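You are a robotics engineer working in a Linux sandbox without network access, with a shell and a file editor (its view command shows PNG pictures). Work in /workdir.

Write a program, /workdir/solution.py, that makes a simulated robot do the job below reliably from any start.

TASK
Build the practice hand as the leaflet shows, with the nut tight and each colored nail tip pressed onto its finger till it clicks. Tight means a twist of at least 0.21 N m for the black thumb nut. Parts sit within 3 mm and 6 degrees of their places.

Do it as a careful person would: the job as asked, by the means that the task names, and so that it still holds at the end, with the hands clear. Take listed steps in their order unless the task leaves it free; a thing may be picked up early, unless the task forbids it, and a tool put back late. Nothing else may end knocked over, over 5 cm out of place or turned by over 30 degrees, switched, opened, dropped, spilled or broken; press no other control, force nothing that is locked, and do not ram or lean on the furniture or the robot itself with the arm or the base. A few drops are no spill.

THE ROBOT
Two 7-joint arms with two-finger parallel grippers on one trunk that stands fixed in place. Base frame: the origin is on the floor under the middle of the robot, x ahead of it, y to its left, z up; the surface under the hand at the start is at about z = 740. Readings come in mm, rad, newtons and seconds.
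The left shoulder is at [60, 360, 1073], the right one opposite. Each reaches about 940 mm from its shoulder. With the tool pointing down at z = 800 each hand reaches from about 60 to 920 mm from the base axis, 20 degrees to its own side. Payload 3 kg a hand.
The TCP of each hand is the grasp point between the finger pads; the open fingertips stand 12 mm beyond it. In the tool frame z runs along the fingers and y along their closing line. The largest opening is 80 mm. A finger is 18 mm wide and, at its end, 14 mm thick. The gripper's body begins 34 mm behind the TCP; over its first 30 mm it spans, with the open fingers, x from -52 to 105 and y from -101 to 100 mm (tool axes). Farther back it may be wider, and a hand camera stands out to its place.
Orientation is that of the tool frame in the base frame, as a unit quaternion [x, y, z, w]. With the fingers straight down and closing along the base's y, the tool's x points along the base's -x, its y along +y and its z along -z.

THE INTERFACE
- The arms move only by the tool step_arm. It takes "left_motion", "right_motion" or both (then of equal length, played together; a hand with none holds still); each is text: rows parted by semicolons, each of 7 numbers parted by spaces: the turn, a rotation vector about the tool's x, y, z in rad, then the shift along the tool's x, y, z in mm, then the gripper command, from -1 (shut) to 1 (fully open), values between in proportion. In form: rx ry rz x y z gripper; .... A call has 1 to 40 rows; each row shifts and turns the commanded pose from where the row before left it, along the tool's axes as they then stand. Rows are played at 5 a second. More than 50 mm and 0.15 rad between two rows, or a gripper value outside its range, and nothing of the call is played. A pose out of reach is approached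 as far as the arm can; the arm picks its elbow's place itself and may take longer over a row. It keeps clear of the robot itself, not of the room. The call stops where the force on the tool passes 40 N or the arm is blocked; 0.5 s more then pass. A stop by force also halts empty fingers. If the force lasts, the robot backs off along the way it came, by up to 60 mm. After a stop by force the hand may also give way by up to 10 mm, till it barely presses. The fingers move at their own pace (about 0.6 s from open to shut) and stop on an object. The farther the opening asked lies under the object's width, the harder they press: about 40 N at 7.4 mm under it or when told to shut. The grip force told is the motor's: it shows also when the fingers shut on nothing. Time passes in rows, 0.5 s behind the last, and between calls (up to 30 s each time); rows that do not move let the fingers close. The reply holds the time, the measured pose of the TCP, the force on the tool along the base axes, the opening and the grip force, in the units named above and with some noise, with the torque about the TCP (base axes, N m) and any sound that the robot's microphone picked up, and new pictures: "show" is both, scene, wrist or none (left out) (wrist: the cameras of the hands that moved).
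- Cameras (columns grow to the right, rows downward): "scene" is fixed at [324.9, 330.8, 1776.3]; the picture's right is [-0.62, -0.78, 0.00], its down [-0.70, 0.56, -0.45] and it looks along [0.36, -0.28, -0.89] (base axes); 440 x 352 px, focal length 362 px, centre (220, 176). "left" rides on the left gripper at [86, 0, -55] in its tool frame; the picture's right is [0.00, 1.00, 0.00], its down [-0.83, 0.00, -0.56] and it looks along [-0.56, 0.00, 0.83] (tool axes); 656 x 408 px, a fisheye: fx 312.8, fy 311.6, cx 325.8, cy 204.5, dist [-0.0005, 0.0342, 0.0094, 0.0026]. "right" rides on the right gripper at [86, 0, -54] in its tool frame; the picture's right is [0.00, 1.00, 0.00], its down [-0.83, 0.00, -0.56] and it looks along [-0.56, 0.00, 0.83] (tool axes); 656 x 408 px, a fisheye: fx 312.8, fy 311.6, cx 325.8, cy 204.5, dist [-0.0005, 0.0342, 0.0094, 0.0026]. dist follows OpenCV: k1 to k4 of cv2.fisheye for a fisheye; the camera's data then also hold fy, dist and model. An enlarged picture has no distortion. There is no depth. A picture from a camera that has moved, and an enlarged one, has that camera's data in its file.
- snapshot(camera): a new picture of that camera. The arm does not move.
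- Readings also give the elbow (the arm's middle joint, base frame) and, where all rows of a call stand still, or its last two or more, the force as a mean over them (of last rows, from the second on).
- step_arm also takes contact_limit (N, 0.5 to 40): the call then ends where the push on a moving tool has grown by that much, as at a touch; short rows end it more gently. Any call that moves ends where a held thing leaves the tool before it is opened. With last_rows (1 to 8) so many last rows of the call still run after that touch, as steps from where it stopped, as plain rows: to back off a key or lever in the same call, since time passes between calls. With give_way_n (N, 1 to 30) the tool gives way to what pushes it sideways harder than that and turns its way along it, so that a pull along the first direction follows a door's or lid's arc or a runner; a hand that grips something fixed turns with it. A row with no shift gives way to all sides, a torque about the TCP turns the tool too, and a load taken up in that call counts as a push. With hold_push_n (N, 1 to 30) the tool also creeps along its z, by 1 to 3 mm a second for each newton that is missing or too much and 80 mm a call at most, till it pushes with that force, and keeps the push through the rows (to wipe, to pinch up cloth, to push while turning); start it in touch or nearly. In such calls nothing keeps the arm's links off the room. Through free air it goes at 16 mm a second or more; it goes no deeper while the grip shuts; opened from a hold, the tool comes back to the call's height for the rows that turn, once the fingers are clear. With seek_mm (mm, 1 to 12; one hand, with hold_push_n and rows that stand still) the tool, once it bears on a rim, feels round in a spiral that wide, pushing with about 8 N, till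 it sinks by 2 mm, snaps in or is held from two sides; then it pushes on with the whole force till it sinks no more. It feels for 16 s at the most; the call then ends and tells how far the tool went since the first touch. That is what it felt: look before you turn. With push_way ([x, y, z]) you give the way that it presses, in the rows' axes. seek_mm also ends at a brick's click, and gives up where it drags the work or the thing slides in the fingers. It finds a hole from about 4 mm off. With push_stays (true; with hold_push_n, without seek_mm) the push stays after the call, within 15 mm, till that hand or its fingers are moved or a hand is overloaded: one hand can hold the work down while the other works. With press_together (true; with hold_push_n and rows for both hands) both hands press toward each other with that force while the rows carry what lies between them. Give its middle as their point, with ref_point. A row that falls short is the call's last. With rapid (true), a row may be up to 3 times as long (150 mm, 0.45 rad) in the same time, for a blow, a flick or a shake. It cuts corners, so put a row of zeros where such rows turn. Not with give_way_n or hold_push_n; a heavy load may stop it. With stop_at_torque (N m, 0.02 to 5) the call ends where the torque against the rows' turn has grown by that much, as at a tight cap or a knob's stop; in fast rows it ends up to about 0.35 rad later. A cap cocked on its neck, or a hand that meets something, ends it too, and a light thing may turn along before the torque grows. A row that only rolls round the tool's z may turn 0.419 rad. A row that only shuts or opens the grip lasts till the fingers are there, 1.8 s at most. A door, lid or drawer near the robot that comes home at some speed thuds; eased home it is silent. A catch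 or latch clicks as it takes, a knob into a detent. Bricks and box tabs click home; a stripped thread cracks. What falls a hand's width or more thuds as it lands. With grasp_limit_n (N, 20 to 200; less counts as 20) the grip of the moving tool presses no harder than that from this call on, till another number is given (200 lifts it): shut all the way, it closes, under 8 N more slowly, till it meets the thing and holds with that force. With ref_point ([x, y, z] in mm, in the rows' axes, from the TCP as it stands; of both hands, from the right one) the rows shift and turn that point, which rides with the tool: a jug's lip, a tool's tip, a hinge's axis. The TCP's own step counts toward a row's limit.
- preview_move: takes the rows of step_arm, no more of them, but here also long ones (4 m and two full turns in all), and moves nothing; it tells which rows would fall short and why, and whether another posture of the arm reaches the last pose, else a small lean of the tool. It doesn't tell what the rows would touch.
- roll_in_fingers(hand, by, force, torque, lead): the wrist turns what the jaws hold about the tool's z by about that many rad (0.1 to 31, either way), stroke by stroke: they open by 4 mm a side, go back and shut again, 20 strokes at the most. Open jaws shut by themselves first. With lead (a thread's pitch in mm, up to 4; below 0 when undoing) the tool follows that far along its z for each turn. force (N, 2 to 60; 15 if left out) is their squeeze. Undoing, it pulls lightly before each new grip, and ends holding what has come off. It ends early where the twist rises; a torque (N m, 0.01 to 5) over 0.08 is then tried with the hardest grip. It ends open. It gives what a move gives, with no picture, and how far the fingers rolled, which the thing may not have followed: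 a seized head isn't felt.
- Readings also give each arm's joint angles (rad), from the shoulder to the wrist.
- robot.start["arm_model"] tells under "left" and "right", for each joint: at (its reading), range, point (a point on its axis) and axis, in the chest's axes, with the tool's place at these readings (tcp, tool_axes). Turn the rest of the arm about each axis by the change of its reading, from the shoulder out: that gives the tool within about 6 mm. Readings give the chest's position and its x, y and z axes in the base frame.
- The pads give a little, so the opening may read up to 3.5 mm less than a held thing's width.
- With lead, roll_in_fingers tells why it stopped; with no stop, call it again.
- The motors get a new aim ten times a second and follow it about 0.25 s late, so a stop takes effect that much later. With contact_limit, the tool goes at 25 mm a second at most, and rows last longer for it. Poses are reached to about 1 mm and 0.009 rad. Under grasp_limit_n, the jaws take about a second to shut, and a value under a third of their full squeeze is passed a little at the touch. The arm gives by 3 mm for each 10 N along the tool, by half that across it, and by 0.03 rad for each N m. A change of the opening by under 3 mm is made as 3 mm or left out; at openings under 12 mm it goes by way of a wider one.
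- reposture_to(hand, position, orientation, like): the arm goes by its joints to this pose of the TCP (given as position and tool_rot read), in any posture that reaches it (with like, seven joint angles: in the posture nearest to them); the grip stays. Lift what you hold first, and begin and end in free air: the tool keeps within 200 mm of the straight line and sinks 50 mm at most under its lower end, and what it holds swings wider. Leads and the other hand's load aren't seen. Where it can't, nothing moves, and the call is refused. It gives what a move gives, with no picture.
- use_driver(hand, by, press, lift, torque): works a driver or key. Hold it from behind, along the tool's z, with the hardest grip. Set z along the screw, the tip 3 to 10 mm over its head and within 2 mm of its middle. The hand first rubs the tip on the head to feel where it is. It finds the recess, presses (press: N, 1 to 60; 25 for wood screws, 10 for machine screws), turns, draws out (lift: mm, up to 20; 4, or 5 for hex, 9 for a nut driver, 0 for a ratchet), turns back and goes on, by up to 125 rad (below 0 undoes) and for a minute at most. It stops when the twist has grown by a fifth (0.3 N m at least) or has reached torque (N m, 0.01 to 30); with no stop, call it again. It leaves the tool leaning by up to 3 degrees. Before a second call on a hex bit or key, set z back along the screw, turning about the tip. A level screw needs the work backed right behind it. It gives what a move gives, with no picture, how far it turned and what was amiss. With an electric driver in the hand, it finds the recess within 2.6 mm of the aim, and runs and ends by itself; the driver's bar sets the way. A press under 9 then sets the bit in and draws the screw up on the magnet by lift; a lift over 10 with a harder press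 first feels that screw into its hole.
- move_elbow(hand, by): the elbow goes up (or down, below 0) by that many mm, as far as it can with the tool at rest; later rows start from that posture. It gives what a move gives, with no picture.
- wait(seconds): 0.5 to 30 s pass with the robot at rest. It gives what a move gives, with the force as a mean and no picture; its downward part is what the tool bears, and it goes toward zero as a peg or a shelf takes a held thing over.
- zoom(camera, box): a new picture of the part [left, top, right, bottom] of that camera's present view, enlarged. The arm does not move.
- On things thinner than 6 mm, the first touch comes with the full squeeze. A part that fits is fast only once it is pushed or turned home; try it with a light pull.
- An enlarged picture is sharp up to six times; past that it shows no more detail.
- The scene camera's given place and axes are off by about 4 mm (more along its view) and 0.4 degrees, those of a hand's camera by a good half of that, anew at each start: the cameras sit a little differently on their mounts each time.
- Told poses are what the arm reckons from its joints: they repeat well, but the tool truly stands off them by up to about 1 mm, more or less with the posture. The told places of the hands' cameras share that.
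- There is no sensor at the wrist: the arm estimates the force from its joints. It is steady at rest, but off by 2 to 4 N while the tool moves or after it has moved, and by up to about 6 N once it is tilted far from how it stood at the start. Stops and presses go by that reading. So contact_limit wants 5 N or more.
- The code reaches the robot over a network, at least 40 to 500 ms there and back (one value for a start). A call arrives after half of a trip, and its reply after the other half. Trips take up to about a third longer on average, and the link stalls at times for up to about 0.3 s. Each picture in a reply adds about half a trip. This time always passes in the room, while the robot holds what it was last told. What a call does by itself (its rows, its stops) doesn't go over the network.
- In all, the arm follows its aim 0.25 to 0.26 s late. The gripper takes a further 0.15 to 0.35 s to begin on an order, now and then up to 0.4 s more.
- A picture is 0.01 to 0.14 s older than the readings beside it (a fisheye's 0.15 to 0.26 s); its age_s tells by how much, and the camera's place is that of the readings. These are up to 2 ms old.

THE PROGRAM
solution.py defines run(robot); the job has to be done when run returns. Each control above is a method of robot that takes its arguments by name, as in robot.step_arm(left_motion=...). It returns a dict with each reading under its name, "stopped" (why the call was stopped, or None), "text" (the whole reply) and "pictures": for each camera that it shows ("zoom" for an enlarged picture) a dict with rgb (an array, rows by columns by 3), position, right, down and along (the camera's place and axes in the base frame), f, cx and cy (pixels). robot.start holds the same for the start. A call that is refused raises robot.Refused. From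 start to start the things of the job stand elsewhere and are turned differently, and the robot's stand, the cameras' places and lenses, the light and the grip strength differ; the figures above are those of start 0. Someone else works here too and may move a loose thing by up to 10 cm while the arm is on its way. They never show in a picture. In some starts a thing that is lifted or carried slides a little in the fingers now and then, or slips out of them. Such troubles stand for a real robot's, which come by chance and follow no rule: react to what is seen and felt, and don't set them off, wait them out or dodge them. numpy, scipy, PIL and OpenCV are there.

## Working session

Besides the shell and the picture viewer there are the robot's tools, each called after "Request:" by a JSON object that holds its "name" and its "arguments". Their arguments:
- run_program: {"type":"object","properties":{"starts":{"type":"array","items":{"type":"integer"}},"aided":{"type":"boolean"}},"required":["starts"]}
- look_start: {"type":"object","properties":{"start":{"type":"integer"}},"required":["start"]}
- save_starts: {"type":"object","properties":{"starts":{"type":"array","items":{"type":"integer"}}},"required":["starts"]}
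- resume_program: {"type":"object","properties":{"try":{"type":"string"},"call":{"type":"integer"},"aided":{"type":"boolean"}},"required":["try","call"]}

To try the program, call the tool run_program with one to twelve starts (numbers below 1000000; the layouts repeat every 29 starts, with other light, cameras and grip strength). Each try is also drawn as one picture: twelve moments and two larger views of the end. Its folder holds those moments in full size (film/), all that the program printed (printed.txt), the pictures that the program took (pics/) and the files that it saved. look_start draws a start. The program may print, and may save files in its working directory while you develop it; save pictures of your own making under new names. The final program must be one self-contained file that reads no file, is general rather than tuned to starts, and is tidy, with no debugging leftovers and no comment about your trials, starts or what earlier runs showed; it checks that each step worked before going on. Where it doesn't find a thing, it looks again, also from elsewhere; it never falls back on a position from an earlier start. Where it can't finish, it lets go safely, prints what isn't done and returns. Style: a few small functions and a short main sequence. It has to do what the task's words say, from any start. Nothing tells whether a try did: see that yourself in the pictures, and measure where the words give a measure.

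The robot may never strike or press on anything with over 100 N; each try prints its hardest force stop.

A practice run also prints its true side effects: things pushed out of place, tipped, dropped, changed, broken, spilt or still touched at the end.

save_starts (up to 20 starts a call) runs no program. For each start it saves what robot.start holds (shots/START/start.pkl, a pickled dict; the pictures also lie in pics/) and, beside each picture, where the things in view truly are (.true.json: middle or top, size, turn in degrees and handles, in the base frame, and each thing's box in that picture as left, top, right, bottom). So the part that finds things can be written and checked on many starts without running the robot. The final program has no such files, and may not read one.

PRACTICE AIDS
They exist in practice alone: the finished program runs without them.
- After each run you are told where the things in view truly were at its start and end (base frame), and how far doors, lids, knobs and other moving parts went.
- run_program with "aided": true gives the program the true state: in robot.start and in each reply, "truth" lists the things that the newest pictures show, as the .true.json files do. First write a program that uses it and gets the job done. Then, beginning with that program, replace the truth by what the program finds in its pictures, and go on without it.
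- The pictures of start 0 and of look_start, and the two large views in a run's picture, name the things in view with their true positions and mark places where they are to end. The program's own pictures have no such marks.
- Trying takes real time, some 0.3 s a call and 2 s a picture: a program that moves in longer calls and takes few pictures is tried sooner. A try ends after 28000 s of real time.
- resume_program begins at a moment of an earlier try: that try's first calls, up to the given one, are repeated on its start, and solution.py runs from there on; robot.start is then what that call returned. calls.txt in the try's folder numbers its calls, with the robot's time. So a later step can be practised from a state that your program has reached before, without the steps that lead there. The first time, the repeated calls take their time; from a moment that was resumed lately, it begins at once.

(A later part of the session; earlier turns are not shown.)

```bash
cd /workdir && sed -n 1,520p solution.py
```

```text
"""Builds the practice hand: palm, five fingers, cover, nut and five nail tips.

Lengths are in mm and angles in degrees.  A pose is a 4x4 matrix.  The pose of a gripper is kept with z up
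and x pointing from its camera to its jaws, so that the identity means "straight down, camera on the near side".
"""
from collections import Counter
from contextlib import suppress
from copy import copy
from dataclasses import dataclass, field
from functools import cached_property
from itertools import islice, product

import cv2
import numpy as np
from numpy.linalg import inv, norm
from scipy.sparse.csgraph import dijkstra
from scipy.spatial import ConvexHull, KDTree, distance_matrix
from scipy.spatial.transform import Rotation


class Failed(Exception):
    """A step that cannot be finished."""


class Lost(Exception):
    """A part is not, or no longer, where it was taken to be; a pose after the reason tells where to look for it."""


# ---------------------------------------------------------------- poses

def frame(x=0, y=0, z=0, rx=0, ry=0, rz=0):
    """The pose made of a shift and a rotation vector."""
    pose = np.eye(4)
    pose[:3, :3] = Rotation.from_rotvec([rx, ry, rz], degrees=True).as_matrix()
    pose[:3, 3] = x, y, z
    return pose


def vector(pose):
    """The six numbers that frame() makes this pose from."""
    return np.r_[pose[:3, 3], Rotation.from_matrix(pose[:3, :3]).as_rotvec(degrees=True)]


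def apply(pose, points):
    return np.asarray(points, float) @ pose[:3, :3].T + pose[:3, 3]


def heading(pose):
    return np.degrees(np.arctan2(pose[1, 0] - pose[0, 1], pose[0, 0] + pose[1, 1]))


def wrap(angle):
    return (angle + 180) % 360 - 180


def raised(pose, by):
    return frame(z=by) @ pose


TOOL = frame(ry=180)
CAMERA = np.array([[0, .8269, .5623, -85.6], [1, 0, 0, 0], [0, .5623, -.8269, 54.5], [0, 0, 0, 1]])


# ---------------------------------------------------------------- shapes (z = 0 is a part's underside)

@dataclass
class Finger:
    colour: str     # of its T and of its slot's floor
    nail: str       # colour of the nail tip that it gets
    slot: tuple     # x, y and direction of its slot's mouth in the palm
    splay: float    # angle between its T and its body
    length: float
    radius: float

    @property
    def peg(self):
        return 3.3 - self.length


FINGERS = {
    'index': Finger('blue', 'red', (-46, 31.5, 0), -22, 65.7, 8.7),
    'thumb': Finger('white', 'teal', (-6, 43, -90), 32, 51.9, 9.3),
    'little': Finger('black', 'orange', (-46, -31.5, 0), 27, 53.9, 8.0),
    'ring': Finger('yellow', 'purple', (-46, -10.5, 0), 10, 67.7, 8.7),
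    'middle': Finger('green', 'pink', (-46, 10.5, 0), -6, 73.9, 8.7),
}
NAILS = {finger.nail: name for name, finger in FINGERS.items()}
PALM_TOP, COVER_TOP, NUT_HEIGHT, STUD_TOP, PAD_TOP, NAIL_BED = 18, 31, 16, 43.5, 4.5, 12.5
STAND_HEIGHT, POST_HEIGHT, POST_SPACING = 22, 18.2, 45


@dataclass
class Shape:
    lines: list = field(default_factory=list)    # polylines along sharp edges
    solids: list = field(default_factory=list)   # convex pieces whose outlines show
    blocks: list = field(default_factory=list)   # convex pieces that only hide things
    marks: list = field(default_factory=list)    # (colour, points): how it looks from above

    def __post_init__(self):
        self.hulls = [ConvexHull(piece) for piece in self.solids + self.blocks]

    @cached_property
    def cloud(self):
        """Points all over the surface, to keep the gripper away from."""
        points = []
        for hull in self.hulls:
            step = max(3, np.ptp(hull.points, axis=0).max() / 30)
            for triangle in hull.points[hull.simplices]:
                n = int(np.ptp(triangle, axis=0).max() / step) + 1
                points.append(np.array([(a, b, n - a - b) for a in range(n + 1) for b in range(n + 1 - a)]) @ triangle / n)
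        points = np.vstack(points)
        return points[np.unique(np.round(points / 2), axis=0, return_index=True)[1]]

    @cached_property
    def middle(self):
        return (self.cloud.min(0) + self.cloud.max(0)) / 2

    def rolled(self, angle):
        """The turn about its long axis."""
        return frame(z=self.middle[2], rx=angle) @ frame(z=-self.middle[2])


def level(xy, z):
    return np.c_[np.array(xy, float), np.full(len(xy), z)]


def circle(x, radius, z, n=32):
    turn = np.linspace(0, 2 * np.pi, n + 1)
    return level(np.c_[x + radius * np.cos(turn), radius * np.sin(turn)], z)


def lathe(x, *profile):
    return np.vstack([circle(x, radius, z) for radius, z in profile])


def box(xs, ys, zs, radius=0):
    """Corners of a box, rounded off if a radius is given."""
    arc = np.radians([0, 30, 60, 90])
    ball = np.array([[np.cos(a) * np.cos(b), np.cos(a) * np.sin(b), np.sin(a)] for a in arc for b in arc])
    corners = zip(product(xs, ys, zs), product((-1, 1), repeat=3))
    return np.unique(np.vstack([corner + radius * (ball - 1) * side for corner, side in corners]), axis=0)


def grid(xs, ys, z, step):
    return level(list(product(*(np.linspace(a, b, int(abs(b - a) / step) + 2) for a, b in (xs, ys)))), z)


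def section(x, half_width, middle, half_height, squareness, arc):
    turn = np.radians(np.arange(0, arc + 1, 15))
    y, z = (np.sign(v) * abs(v) ** squareness for v in (np.cos(turn), np.sin(turn)))
    return np.c_[np.full(len(turn), x), half_width * y, middle + half_height * z]


def tee(start, play):
    """Outline of a finger's T, or with some play of its slot."""
    side = [(start, 4 + play), (9 - play, 4 + play), (9 - play, 7 + play), (18 + play, 7 + play)]
    return side + [(x, -y) for x, y in side[::-1]]


def slot_pose(name):
    x, y, turn = FINGERS[name].slot
    return frame(x, y, rz=turn)


PALM_BODY = np.array([(22, 25.5), (12.5, 41), (9, 43), (-42, 43), (-45, 42.3), (-46, 40), (-46, -40), (-45, -42.3),
                      (-42, -43), (-20, -43), (1, -39.6), (4.5, -38.4), (21.5, -25.5)])
PALM_WRIST = np.array([(22, -25), (50.5, -25), (53.3, -23.7), (54, -21), (54, 21), (53.3, 23.7), (50.5, 25), (22, 25)])


def slab(*profile):
    """The two convex halves of the palm's outline, drawn in by (inset, z)."""
    halves = [PALM_BODY, np.vstack([PALM_WRIST, [(5, 25), (5, -25)]])]
    return [np.vstack([level(xy - inset * (2 * xy - xy.min(0) - xy.max(0)) / np.ptp(xy, axis=0), z)
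                       for inset, z in profile]) for xy in halves]


def slab_marks(z):
    inner = np.vstack([grid((-20, 6), (-30, 16), z, 14), grid((20, 47), (-18, 18), z, 20), [(-22, 36, z), (7, 36, z)]])
    outer = [(30, 37), (45, 37), (30, -37), (45, -37), (66, 12), (66, -12), (-58, 30), (-58, 0), (-58, -30),
             (-30, 55), (0, 55), (-30, -55), (0, -52)]
    return [('skin', inner), ('table', level(outer, z))]


def palm_shape():
    slots = {name: apply(slot_pose(name), level(tee(0, .45), PALM_TOP)) for name in FINGERS}
    order = [slots[name] for name in ('index', 'middle', 'ring', 'little')]
    body, wrist = level(PALM_BODY, PALM_TOP), level(PALM_WRIST, PALM_TOP)
    outline = np.vstack([body[:3], slots['thumb'], body[3:6], *order, body[6:], wrist])
    floors = np.array([apply(slot_pose(name), (13, 0, 13)) for name in FINGERS])
    return Shape(lines=[outline, circle(0, 4.4, PALM_TOP), circle(34, 4, PALM_TOP)],
                 blocks=slab((3, 0), (1, 8), (1, PALM_TOP - 1)), marks=slab_marks(13) + [('not skin', floors)])


def cover_shape():
    top = COVER_TOP - PALM_TOP
    floors = np.array([apply(slot_pose(name), (13, 0, 8)) for name in FINGERS])
    return Shape(lines=[circle(0, 4.4, top), circle(34, 4, top)], marks=slab_marks(8) + [('skin', floors)],
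                 solids=slab((0, 0), (0, 4.5), (1.1, 8), (3.6, 11), (7, top)))


def finger_shape(finger):
    turn, n = frame(rz=-finger.splay), finger.length
    stations = [0, 1.5, 6, .25 * n, .385 * n, .53 * n, n - 22, n - 17.5, n - 5.7, n - 1.5, n]
    widths = [.71, .91, 1, .96, 1.01, .91, .93, .86, .83, .65, .41]
    tops = [12.5, 15.5, 17.7, 16.6, 17.6, 15.8, 15.5, NAIL_BED, NAIL_BED, 11, 9]
    bottoms = [0] * 9 + [.8, 3.7]
    rings = [section(-5 - x, w * finger.radius, (top + low) / 2, (top - low) / 2, .75, 345)
             for x, w, top, low in zip(stations, widths, tops, bottoms)]
    body = [np.vstack(rings[a:b + 1]) for a, b in ((0, 3), (3, 5), (5, 7), (7, 10))]
    peg, foot = lathe(finger.peg, (2.2, NAIL_BED), (2.2, 15.4), (1.5, 16.4)), lathe(-2 - n, (3.5, 0), (4, 6))
    beside = np.vstack([grid((-n, -10), (-20, 20), 9, 41), [(-n - 16, 0, 9)]])
    return Shape(lines=[apply(turn, level(tee(1, 0), 13.6))],
                 solids=body + [peg, foot, apply(turn, box((9, 18), (-7, 7), (7.5, 13.6)))],
                 blocks=[apply(turn, box((0, 17), (-4, 4), (7.5, 13.6)))],
                 marks=[('skin', grid((-n + 2, -10), (-3, 3), 9, 10)), ('table', beside),
                        (finger.colour, apply(turn, grid((8, 15), (-2.5, 2.5), 9, 4)))])


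def nail_shape(colour):
    """The origin is the socket's mouth; the pointed end lies toward -x."""
    stations = [(7.4, 5.45, 5.15), (5.9, 7.5, 7.1), (0, 7.85, 7.65), (-8.9, 7.75, 7.4), (-15.3, 6.1, 5.7), (-19.1, 3.15, 3.6),
                (-20.35, .7, 2.1)]
    rim = [(x, w) for x, w, _ in stations]
    return Shape(lines=[circle(0, 2.45, 0), level(rim + [(x, -w) for x, w in rim[::-1]] + rim[:1], 0)],
                 solids=[np.vstack([section(x, w, 0, top, .6, 180) for x, w, top in stations])],
                 marks=[(colour, grid((-14, 4), (-4, 4), 4, 5)),
                        ('not ' + colour, np.vstack([grid((-15, 3), (-14, 14), 4, 29), [(-28, 0, 4), (15, 0, 4)]]))])


def nut_shape():
    """A knurled disc on a collar."""
    circles = (4.35, NUT_HEIGHT), (15, NUT_HEIGHT), (9, 3.9), (9, 0), (5.25, 0)
    return Shape(lines=[circle(0, radius, z) for radius, z in circles], blocks=[lathe(0, (9, 0), (9, 4))],
                 solids=[lathe(0, (15, 4), (15.8, 5), (15.8, NUT_HEIGHT - 1), (15, NUT_HEIGHT))],
                 marks=[('black', circle(0, 10, 8, 12)), ('table', circle(0, 28, 8, 12))])


def stand_shape():
    """The origin is the stud's foot on the block; x points to the wrist and y to the thumb."""
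    rests = [((-128, -72), (-72, 72)), ((-54.1, -14), (65.9, 104.1))]
    plate = np.vstack([grid((-60, 50), (-70, -40), 0, 35), grid((5, 50), (45, 98), 0, 35), [(-105, 95, 0)]])
    return Shape(solids=[lathe(0, (3.8, 0), (3.97, STUD_TOP - 1.4), (2.95, STUD_TOP)),
                         lathe(34, (3.5, 0), (3.5, 26), (2.3, 27.5)), box((-134, 62), (-84, 112), (-30, -11.8), 3.4),
                         *(box(xs, ys, (-20, PAD_TOP), 3.6) for xs, ys in rests)],
                 blocks=[box((-26, 46), (-20, 20), (-12, 0)), box((-136, 64), (-86, 114), (-32, -21))],
                 marks=[('black', grid((-121, -79), (-64, 64), 0, 30)), ('black', grid((-46, -22), (74, 96), 0, 15)),
                        ('white', plate)])


def rack_shape():
    """The origin is on the table under the middle pin; the nail tips point toward -x."""
    posts = [(0, k * POST_SPACING, 0) for k in range(-2, 3)]
    return Shape(blocks=[box((-28.3, 19.3), (-112, 112), (0, 6)), *(box((-17, 5), (-4, 4), (6, POST_HEIGHT)) + at for at in posts),
                         *(lathe(0, (2, POST_HEIGHT), (2, POST_HEIGHT + 3.5)) + at for at in posts)])


def leaflet_shape():
    """The origin is the middle of the foot of the sheet, which leans back toward +x."""
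    rim = np.array([(145, 210, 260), (0, 210, 0), (0, -210, 0), (145, -210, 260)])
    ahead = np.vstack([grid((-16, -12), (-200, 200), 0, 50), grid((-8, 4), (-228, 228), 0, 500)])
    return Shape(lines=[rim], blocks=[np.vstack([rim + (2, 0, 0), [(193, 210, 0), (193, -210, 0)]])],
                 marks=[('white', grid((8, 20), (-190, 190), 0, 40)), ('table', ahead)])


def jaws_shape(opening):
    """The black pads' edges and the white fingers behind them, in the gripper's frame."""
    lines, blocks = [], []
    for side in (1, -1):
        place = frame(y=side * opening / 2) @ np.diag([1, side, 1, 1])
        lines += [apply(place, line) for line in JAW_LINES]
        blocks += [apply(place, box((-8.4, 8.4), (0, 14), (-9.5, 5.3))),
                   apply(place, np.vstack([box((-9, 9), (10.5, 15), (3, 5)), box((-10, 10), (24, 38), (27, 40))]))]
    return Shape(lines=lines, blocks=blocks)


JAW_LINES = [[(-8.85, 9.6, 5.6), (-8.4, 9, -9.9), (-8.4, 1.5, -9.9)], [(8.85, 1, 5.6), (8.85, 8, 5.6), (-8.85, 8.45, 5.6)]]
SHAPES = {'leaflet': leaflet_shape(), 'stand': stand_shape(), 'rack': rack_shape(),
          'palm': palm_shape(), 'cover': cover_shape(), 'nut': nut_shape(),
          **{name: finger_shape(finger) for name, finger in FINGERS.items()},
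          **{colour: nail_shape(colour) for colour in NAILS}}


# ---------------------------------------------------------------- fitting shapes to pictures

@dataclass(eq=False)
class Body:
    shape: Shape
    pose: np.ndarray
    doubt: tuple = (0,) * 6   # how far the pose may be off, along and about its own axes
    support: float = 0        # share of its edges that the last fit found in the pictures


class View:
    """A picture from a hand's camera, which sits on the gripper as the body `mount` says."""

    def __init__(self, picture, tcp, mount):
        self.picture, self.mount = picture, mount
        axes = np.column_stack([picture[axis] for axis in ('right', 'down', 'along')])
        self.gripper = frame(*tcp)
        self.gripper[:3, :3] = Rotation.from_matrix(axes @ CAMERA[:3, :3].T).as_matrix()
        self.rgb = cv2.GaussianBlur(np.asarray(picture['rgb'], np.float32), (0, 0), 1)
        self.image = 1.6 * self.rgb - self.rgb.mean(2, keepdims=True)   # makes more of hue than of shadows
        self.colours = {}

    @property
    def camera(self):
        return self.gripper @ self.mount.pose

    def pixels(self, points):
        return project(self.picture, apply(inv(self.camera), points))

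    def inside(self, pixels):
        return np.all((pixels > 6) & (pixels < np.array(self.image.shape[1::-1]) - 7), axis=-1)


def project(lens, points):
    """Pixels of points given in the camera's frame."""
    flat = points[..., :2] / np.maximum(points[..., 2:], 1)
    if lens.get('model') == 'fisheye':
        radius = norm(flat, axis=-1, keepdims=True) + 1e-9
        angle = np.arctan(radius)
        flat = flat / radius * angle * np.polyval([*lens['dist'][::-1], 1], angle ** 2)
    return flat * (lens['f'], lens.get('fy', lens['f'])) + (lens['cx'] - .5, lens['cy'] - .5)


def hidden(points, eye, hull, margin):
    """Which points the convex hull, grown by the margin, hides from the eye."""
    height = points @ hull.equations[:, :3].T + hull.equations[:, 3] - margin
    slope = (eye - points) @ hull.equations[:, :3].T
    crossing = -height / np.where(abs(slope) < 1e-9, 1e-9, slope)
    return np.where(slope < 0, crossing, 0).max(1).clip(0) < np.where(slope >= 0, crossing, 1).min(1).clip(None, 1)


def edges(view, body, bodies):
    """Points along the body's visible edges and the edges' directions, in the body's frame."""
    eye = (inv(body.pose) @ view.camera)[:3, 3]
    pieces = [np.stack([line[:-1], line[1:]], 1) for line in body.shape.lines]
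    for hull in body.shape.hulls[:len(body.shape.solids)]:
        lit = hull.equations @ [*eye, 1] > 0
        face, k = np.nonzero(lit[:, None] & ~lit[hull.neighbors])
        pieces.append(hull.points[np.c_[hull.simplices[face, k - 1], hull.simplices[face, k - 2]]])
    ends = np.vstack(pieces)
    owner = np.repeat(np.arange(len(pieces)) - len(body.shape.lines), [len(piece) for piece in pieces])
    along = ends[:, 1] - ends[:, 0]
    span = norm(along, axis=1) / norm(ends.mean(1) - eye, axis=1) * view.picture['f'] + 1e-9
    marks = np.arange(3, span.sum(), 6)
    k = np.searchsorted(span.cumsum(), marks)
    points = ends[k, 1] - along[k] * ((span.cumsum()[k] - marks) / span[k])[:, None]
    seen = view.inside(view.pixels(apply(body.pose, points)))
    for other in bodies:
        across = inv(other.pose) @ body.pose
        for index, hull in enumerate(other.shape.hulls):
            own = (owner[k][seen, None] < 0) | (owner[k][seen, None] == index)
            margin = np.where(own, -.3, .1) if other is body else .7
            seen[seen] = ~hidden(apply(across, points[seen]), apply(across, eye), hull, margin)
    return points[seen], along[k][seen] / norm(along[k][seen], axis=1, keepdims=True)


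def normals(view, body, points, along):
    pixels = view.pixels(apply(body.pose, points))
    way = view.pixels(apply(body.pose, points + .01 * along)) - pixels
    return pixels, way[:, ::-1] * (-1, 1) / (norm(way, axis=1, keepdims=True) + 1e-12)


def sensitivity(view, pose, points):
    """How the pixels of points given in this pose's frame move with each of the pose's six numbers."""
    still = view.pixels(apply(pose, points))
    return np.stack([view.pixels(apply(pose @ frame(*step), points)) - still for step in np.eye(6) * .01], 2) / .01


def nearest_edges(view, pixels, normal, reach):
    """How far along each normal the picture has an edge; nan where it has none."""
    steps = np.arange(-reach - 2, reach + 3)
    strip = pixels[:, None] + normal[:, None] * steps[:, None]
    sideways = 2 * (normal[:, ::-1] * (-1, 1))[:, None]
    colour = sum(cv2.remap(view.image, (strip + k * sideways).astype(np.float32), None, cv2.INTER_LINEAR,
                           borderMode=cv2.BORDER_REPLICATE) for k in (-1, 0, 1)) / 3
    slope = norm(colour[:, 2:] - colour[:, :-2], axis=2) / 2
    peak = (slope[:, 1:-1] >= slope[:, 2:]) & (slope[:, 1:-1] >= slope[:, :-2])
    merit = np.sqrt(slope[:, 1:-1]) * peak * np.exp(-.5 * (steps[2:-2] / reach) ** 2)
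    best = merit.argmax(1)
    a, b, c = (slope[np.arange(len(best)), best + k] for k in range(3))
    offset = best - reach + np.clip(.5 * (a - c) / (a - 2 * b + c - 1e-9), -.5, .5)
    return np.where((merit.max(1) > 0) & (b > 1), offset, np.nan)


def search(view, body, bodies):
    """Moves the body, within its doubt, to where its edges lie best along the picture's."""
    slope = cv2.Sobel(view.image, -1, 1, 0) / 8 + 1j * cv2.Sobel(view.image, -1, 0, 1) / 8
    grain = (slope ** 2).sum(2)
    grain = np.dstack([grain.real, grain.imag]) / (abs(grain)[..., None] + 9)
    dice = np.random.default_rng(0)
    for share in (1, .4, .15):
        points, along = edges(view, body, bodies)
        if len(points) < 10:
            return
        keep = slice(None, None, len(points) // 250 + 1)
        pixels, normal = normals(view, body, points[keep], along[keep])
        tries = dice.normal(size=(4000, 6)) * body.doubt * share
        tries[0] = 0
        moves = np.einsum('pik,tk->tpi', sensitivity(view, body.pose, points[keep]), tries)
        blurred = cv2.GaussianBlur(grain, (0, 0), np.clip(moves.std() / 5, 1.5, 8))
        found = cv2.remap(blurred, (pixels + moves).astype(np.float32), None, cv2.INTER_LINEAR)
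        wanted = (normal @ (1, 1j)) ** 2
        merit = found[..., 0] @ wanted.real + found[..., 1] @ wanted.imag
        body.pose = body.pose @ frame(*tries[merit.argmax()])


def match(view, body, bodies, reach):
    """Linear equations for the body's pose and the camera's mount, in mm, with weights and the share that agrees."""
    points, along = edges(view, body, bodies)
    if len(points) < 10:
        return np.zeros((0, 12)), np.zeros(0), 1
    pixels, normal = normals(view, body, points, along)
    offset = nearest_edges(view, pixels, normal, reach)
    seen = apply(inv(view.camera) @ body.pose, points)
    moves = np.dstack([sensitivity(view, body.pose, points), -sensitivity(view, view.camera, seen)])
    mm = norm(seen, axis=1) / view.picture['f']
    return np.einsum('pi,pik->pk', normal, moves) * mm[:, None], offset * mm, mm.mean()


def fit(scenes, expected):
    """Refines all doubtful bodies in scenes of (view, bodies); expected holds their likely poses."""
    column = {body: slice(6 * k, 6 * k + 6) for k, body in enumerate(expected)}
    doubt = np.concatenate([body.doubt for body in expected]) + 1e-4
    for reach in (8, 5, 3, 3):
        rows, offsets, scales, weights, agree = [], [], [], [], {body: [] for body in expected}
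        for view, bodies in scenes:
            for body in bodies:
                if body in expected or view.mount in expected:
                    moves, offset, mm = match(view, body, bodies, reach)
                    found = np.isfinite(offset)
                    rows.append(np.zeros((found.sum(), len(doubt))))
                    for owner, part in ((body, moves[found, :6]), (view.mount, moves[found, 6:])):
                        if owner in expected:
                            rows[-1][:, column[owner]] = part
                    offsets.append(offset[found])
                    scales.append(np.full(found.sum(), max(reach / 4 * mm, .15)))
                    weights.append(np.full(found.sum(), 1500 / max(len(offset), 60)))
                    agree.get(body, []).extend(abs(offset) < max(1.2 * mm, .3))
        rows, offsets, scales, weights = map(np.concatenate, (rows, offsets, scales, weights))
        pull = np.concatenate([vector(inv(body.pose) @ pose) for body, pose in expected.items()])
        step = np.zeros(len(doubt))
        for _ in range(5):
            trusted = rows.T * (weights / (1 + ((offsets - rows @ step) / scales) ** 2))
            step = np.linalg.solve(trusted @ rows + np.diag(doubt ** -2), trusted @ offsets + pull / doubt ** 2)
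        for body in expected:
            body.pose = body.pose @ frame(*step[column[body]])
            body.support = np.mean(agree[body]) if len(agree[body]) >= 20 else 0


def locate(view, bodies):
    """Finds the doubtful ones among the bodies in one picture; the others only hide things."""
    expected = {body: body.pose for body in bodies if any(body.doubt)}
    for body in expected:
        search(view, body, bodies)
    fit([(view, bodies)], expected)


# ---------------------------------------------------------------- finding things by their colours

# Logarithms of brightness, red over green and blue over green, each against the table top's.
COLOURS = {'table': (-.05, 0, 0), 'white': (.4, .03, -.05), 'black': (-.9, .02, -.02), 'skin': (0, .27, -.23),
           'blue': (-.4, -.34, .43), 'green': (-.48, -.48, -.55), 'yellow': (-.12, .18, -1), 'red': (-.55, 1, -.05),
           'orange': (-.25, .54, -.7), 'pink': (.2, .29, .04), 'purple': (-.24, .26, .43), 'teal': (-.35, -.65, -.02)}
WORK_AREA = (340, 980), (-660, 740)


def colour_maps(view, table):
    """For each colour, how surely each pixel has it."""
    spots = view.pixels(grid(*WORK_AREA, table, 8))
    column, row = spots[view.inside(spots)].astype(int).T
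    logs = np.log(view.rgb + 2) - np.log(np.median(view.rgb[row, column], axis=0) + 2)
    tone = np.dstack([logs.mean(2), logs[..., 0] - logs[..., 1], logs[..., 2] - logs[..., 1]])
    odds = {name: 1 / (1 + (((tone - colour) / (.2, .08, .08)) ** 2).sum(2)) ** 3 for name, colour in COLOURS.items()}
    total = sum(odds.values())
    return {name: (odd / total).astype(np.float32) for name, odd in odds.items()}


def in_sight(view, points, bodies, margin):
    """Which of the points none of the bodies hides or holds."""
    seen = view.inside(view.pixels(points))
    for body in bodies:
        for hull in body.shape.hulls:
            back = inv(body.pose)
            seen[seen] = ~hidden(apply(back, points[seen]), apply(back, view.camera[:3, 3]), hull, margin)
    return seen


def spot(views, shape, height, bodies, area=WORK_AREA, yaws=range(0, 360, 4)):
    """Up to three (merit, level pose at this height) in which the shape's marks suit all the views, the best first."""
    anchor, cell, pad = shape.marks[0][1].mean(0), 2, 120
    xs, ys = (np.arange(low - pad * cell, high + pad * cell, cell) for low, high in area)
    ground = np.dstack([*np.meshgrid(xs, ys, indexing='ij'), np.full((len(xs), len(ys)), height + anchor[2])])
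    plans = np.ones((len(shape.marks), len(xs), len(ys)), np.float32)
    for view in views:
        pixels = view.pixels(ground).astype(np.float32)
        for plan, (colour, _) in zip(plans, shape.marks):
            chance = view.colours[colour.split()[-1]]
            chance = 1 - chance if colour.startswith('not') else chance
            plan *= cv2.remap(chance, pixels, None, cv2.INTER_LINEAR).clip(0) ** (1 / len(views))
    cells = np.random.default_rng(0).permutation(np.argwhere(plans[0][pad:-pad, pad:-pad] > .5) + pad)
    cells = cells[in_sight(views[0], ground[tuple(cells.T)], bodies, 0)][:12000]
    merits = np.ones((len(yaws), len(cells)))
    for merit, yaw in zip(merits, yaws):
        for plan, (_, points) in zip(plans, shape.marks):
            shifts = np.rint(apply(frame(rz=yaw), points - anchor)[:, :2] / cell).astype(int)
            merit *= plan.ravel()[(cells @ (len(ys), 1))[:, None] + shifts @ (len(ys), 1)].mean(1)
    found = []
    while len(found) < 3 and merits.max(initial=0) > .3:
        turn, best = np.unravel_index(merits.argmax(), merits.shape)
        found.append((merits.max(), frame(*ground[tuple(cells[best])], rz=yaws[turn]) @ frame(*-anchor)))
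        merits[:, norm(cells - cells[best], axis=1) * cell < 50] = 0
    return found


# ---------------------------------------------------------------- one arm

TIP = 12.3   # how far the jaws' tips stand beyond the TCP
GRIPPER_BODY = [box((-33, 33), (-101, 101), (34, 100)), box((-105, 52), (-26, 26), (34, 100)),
```

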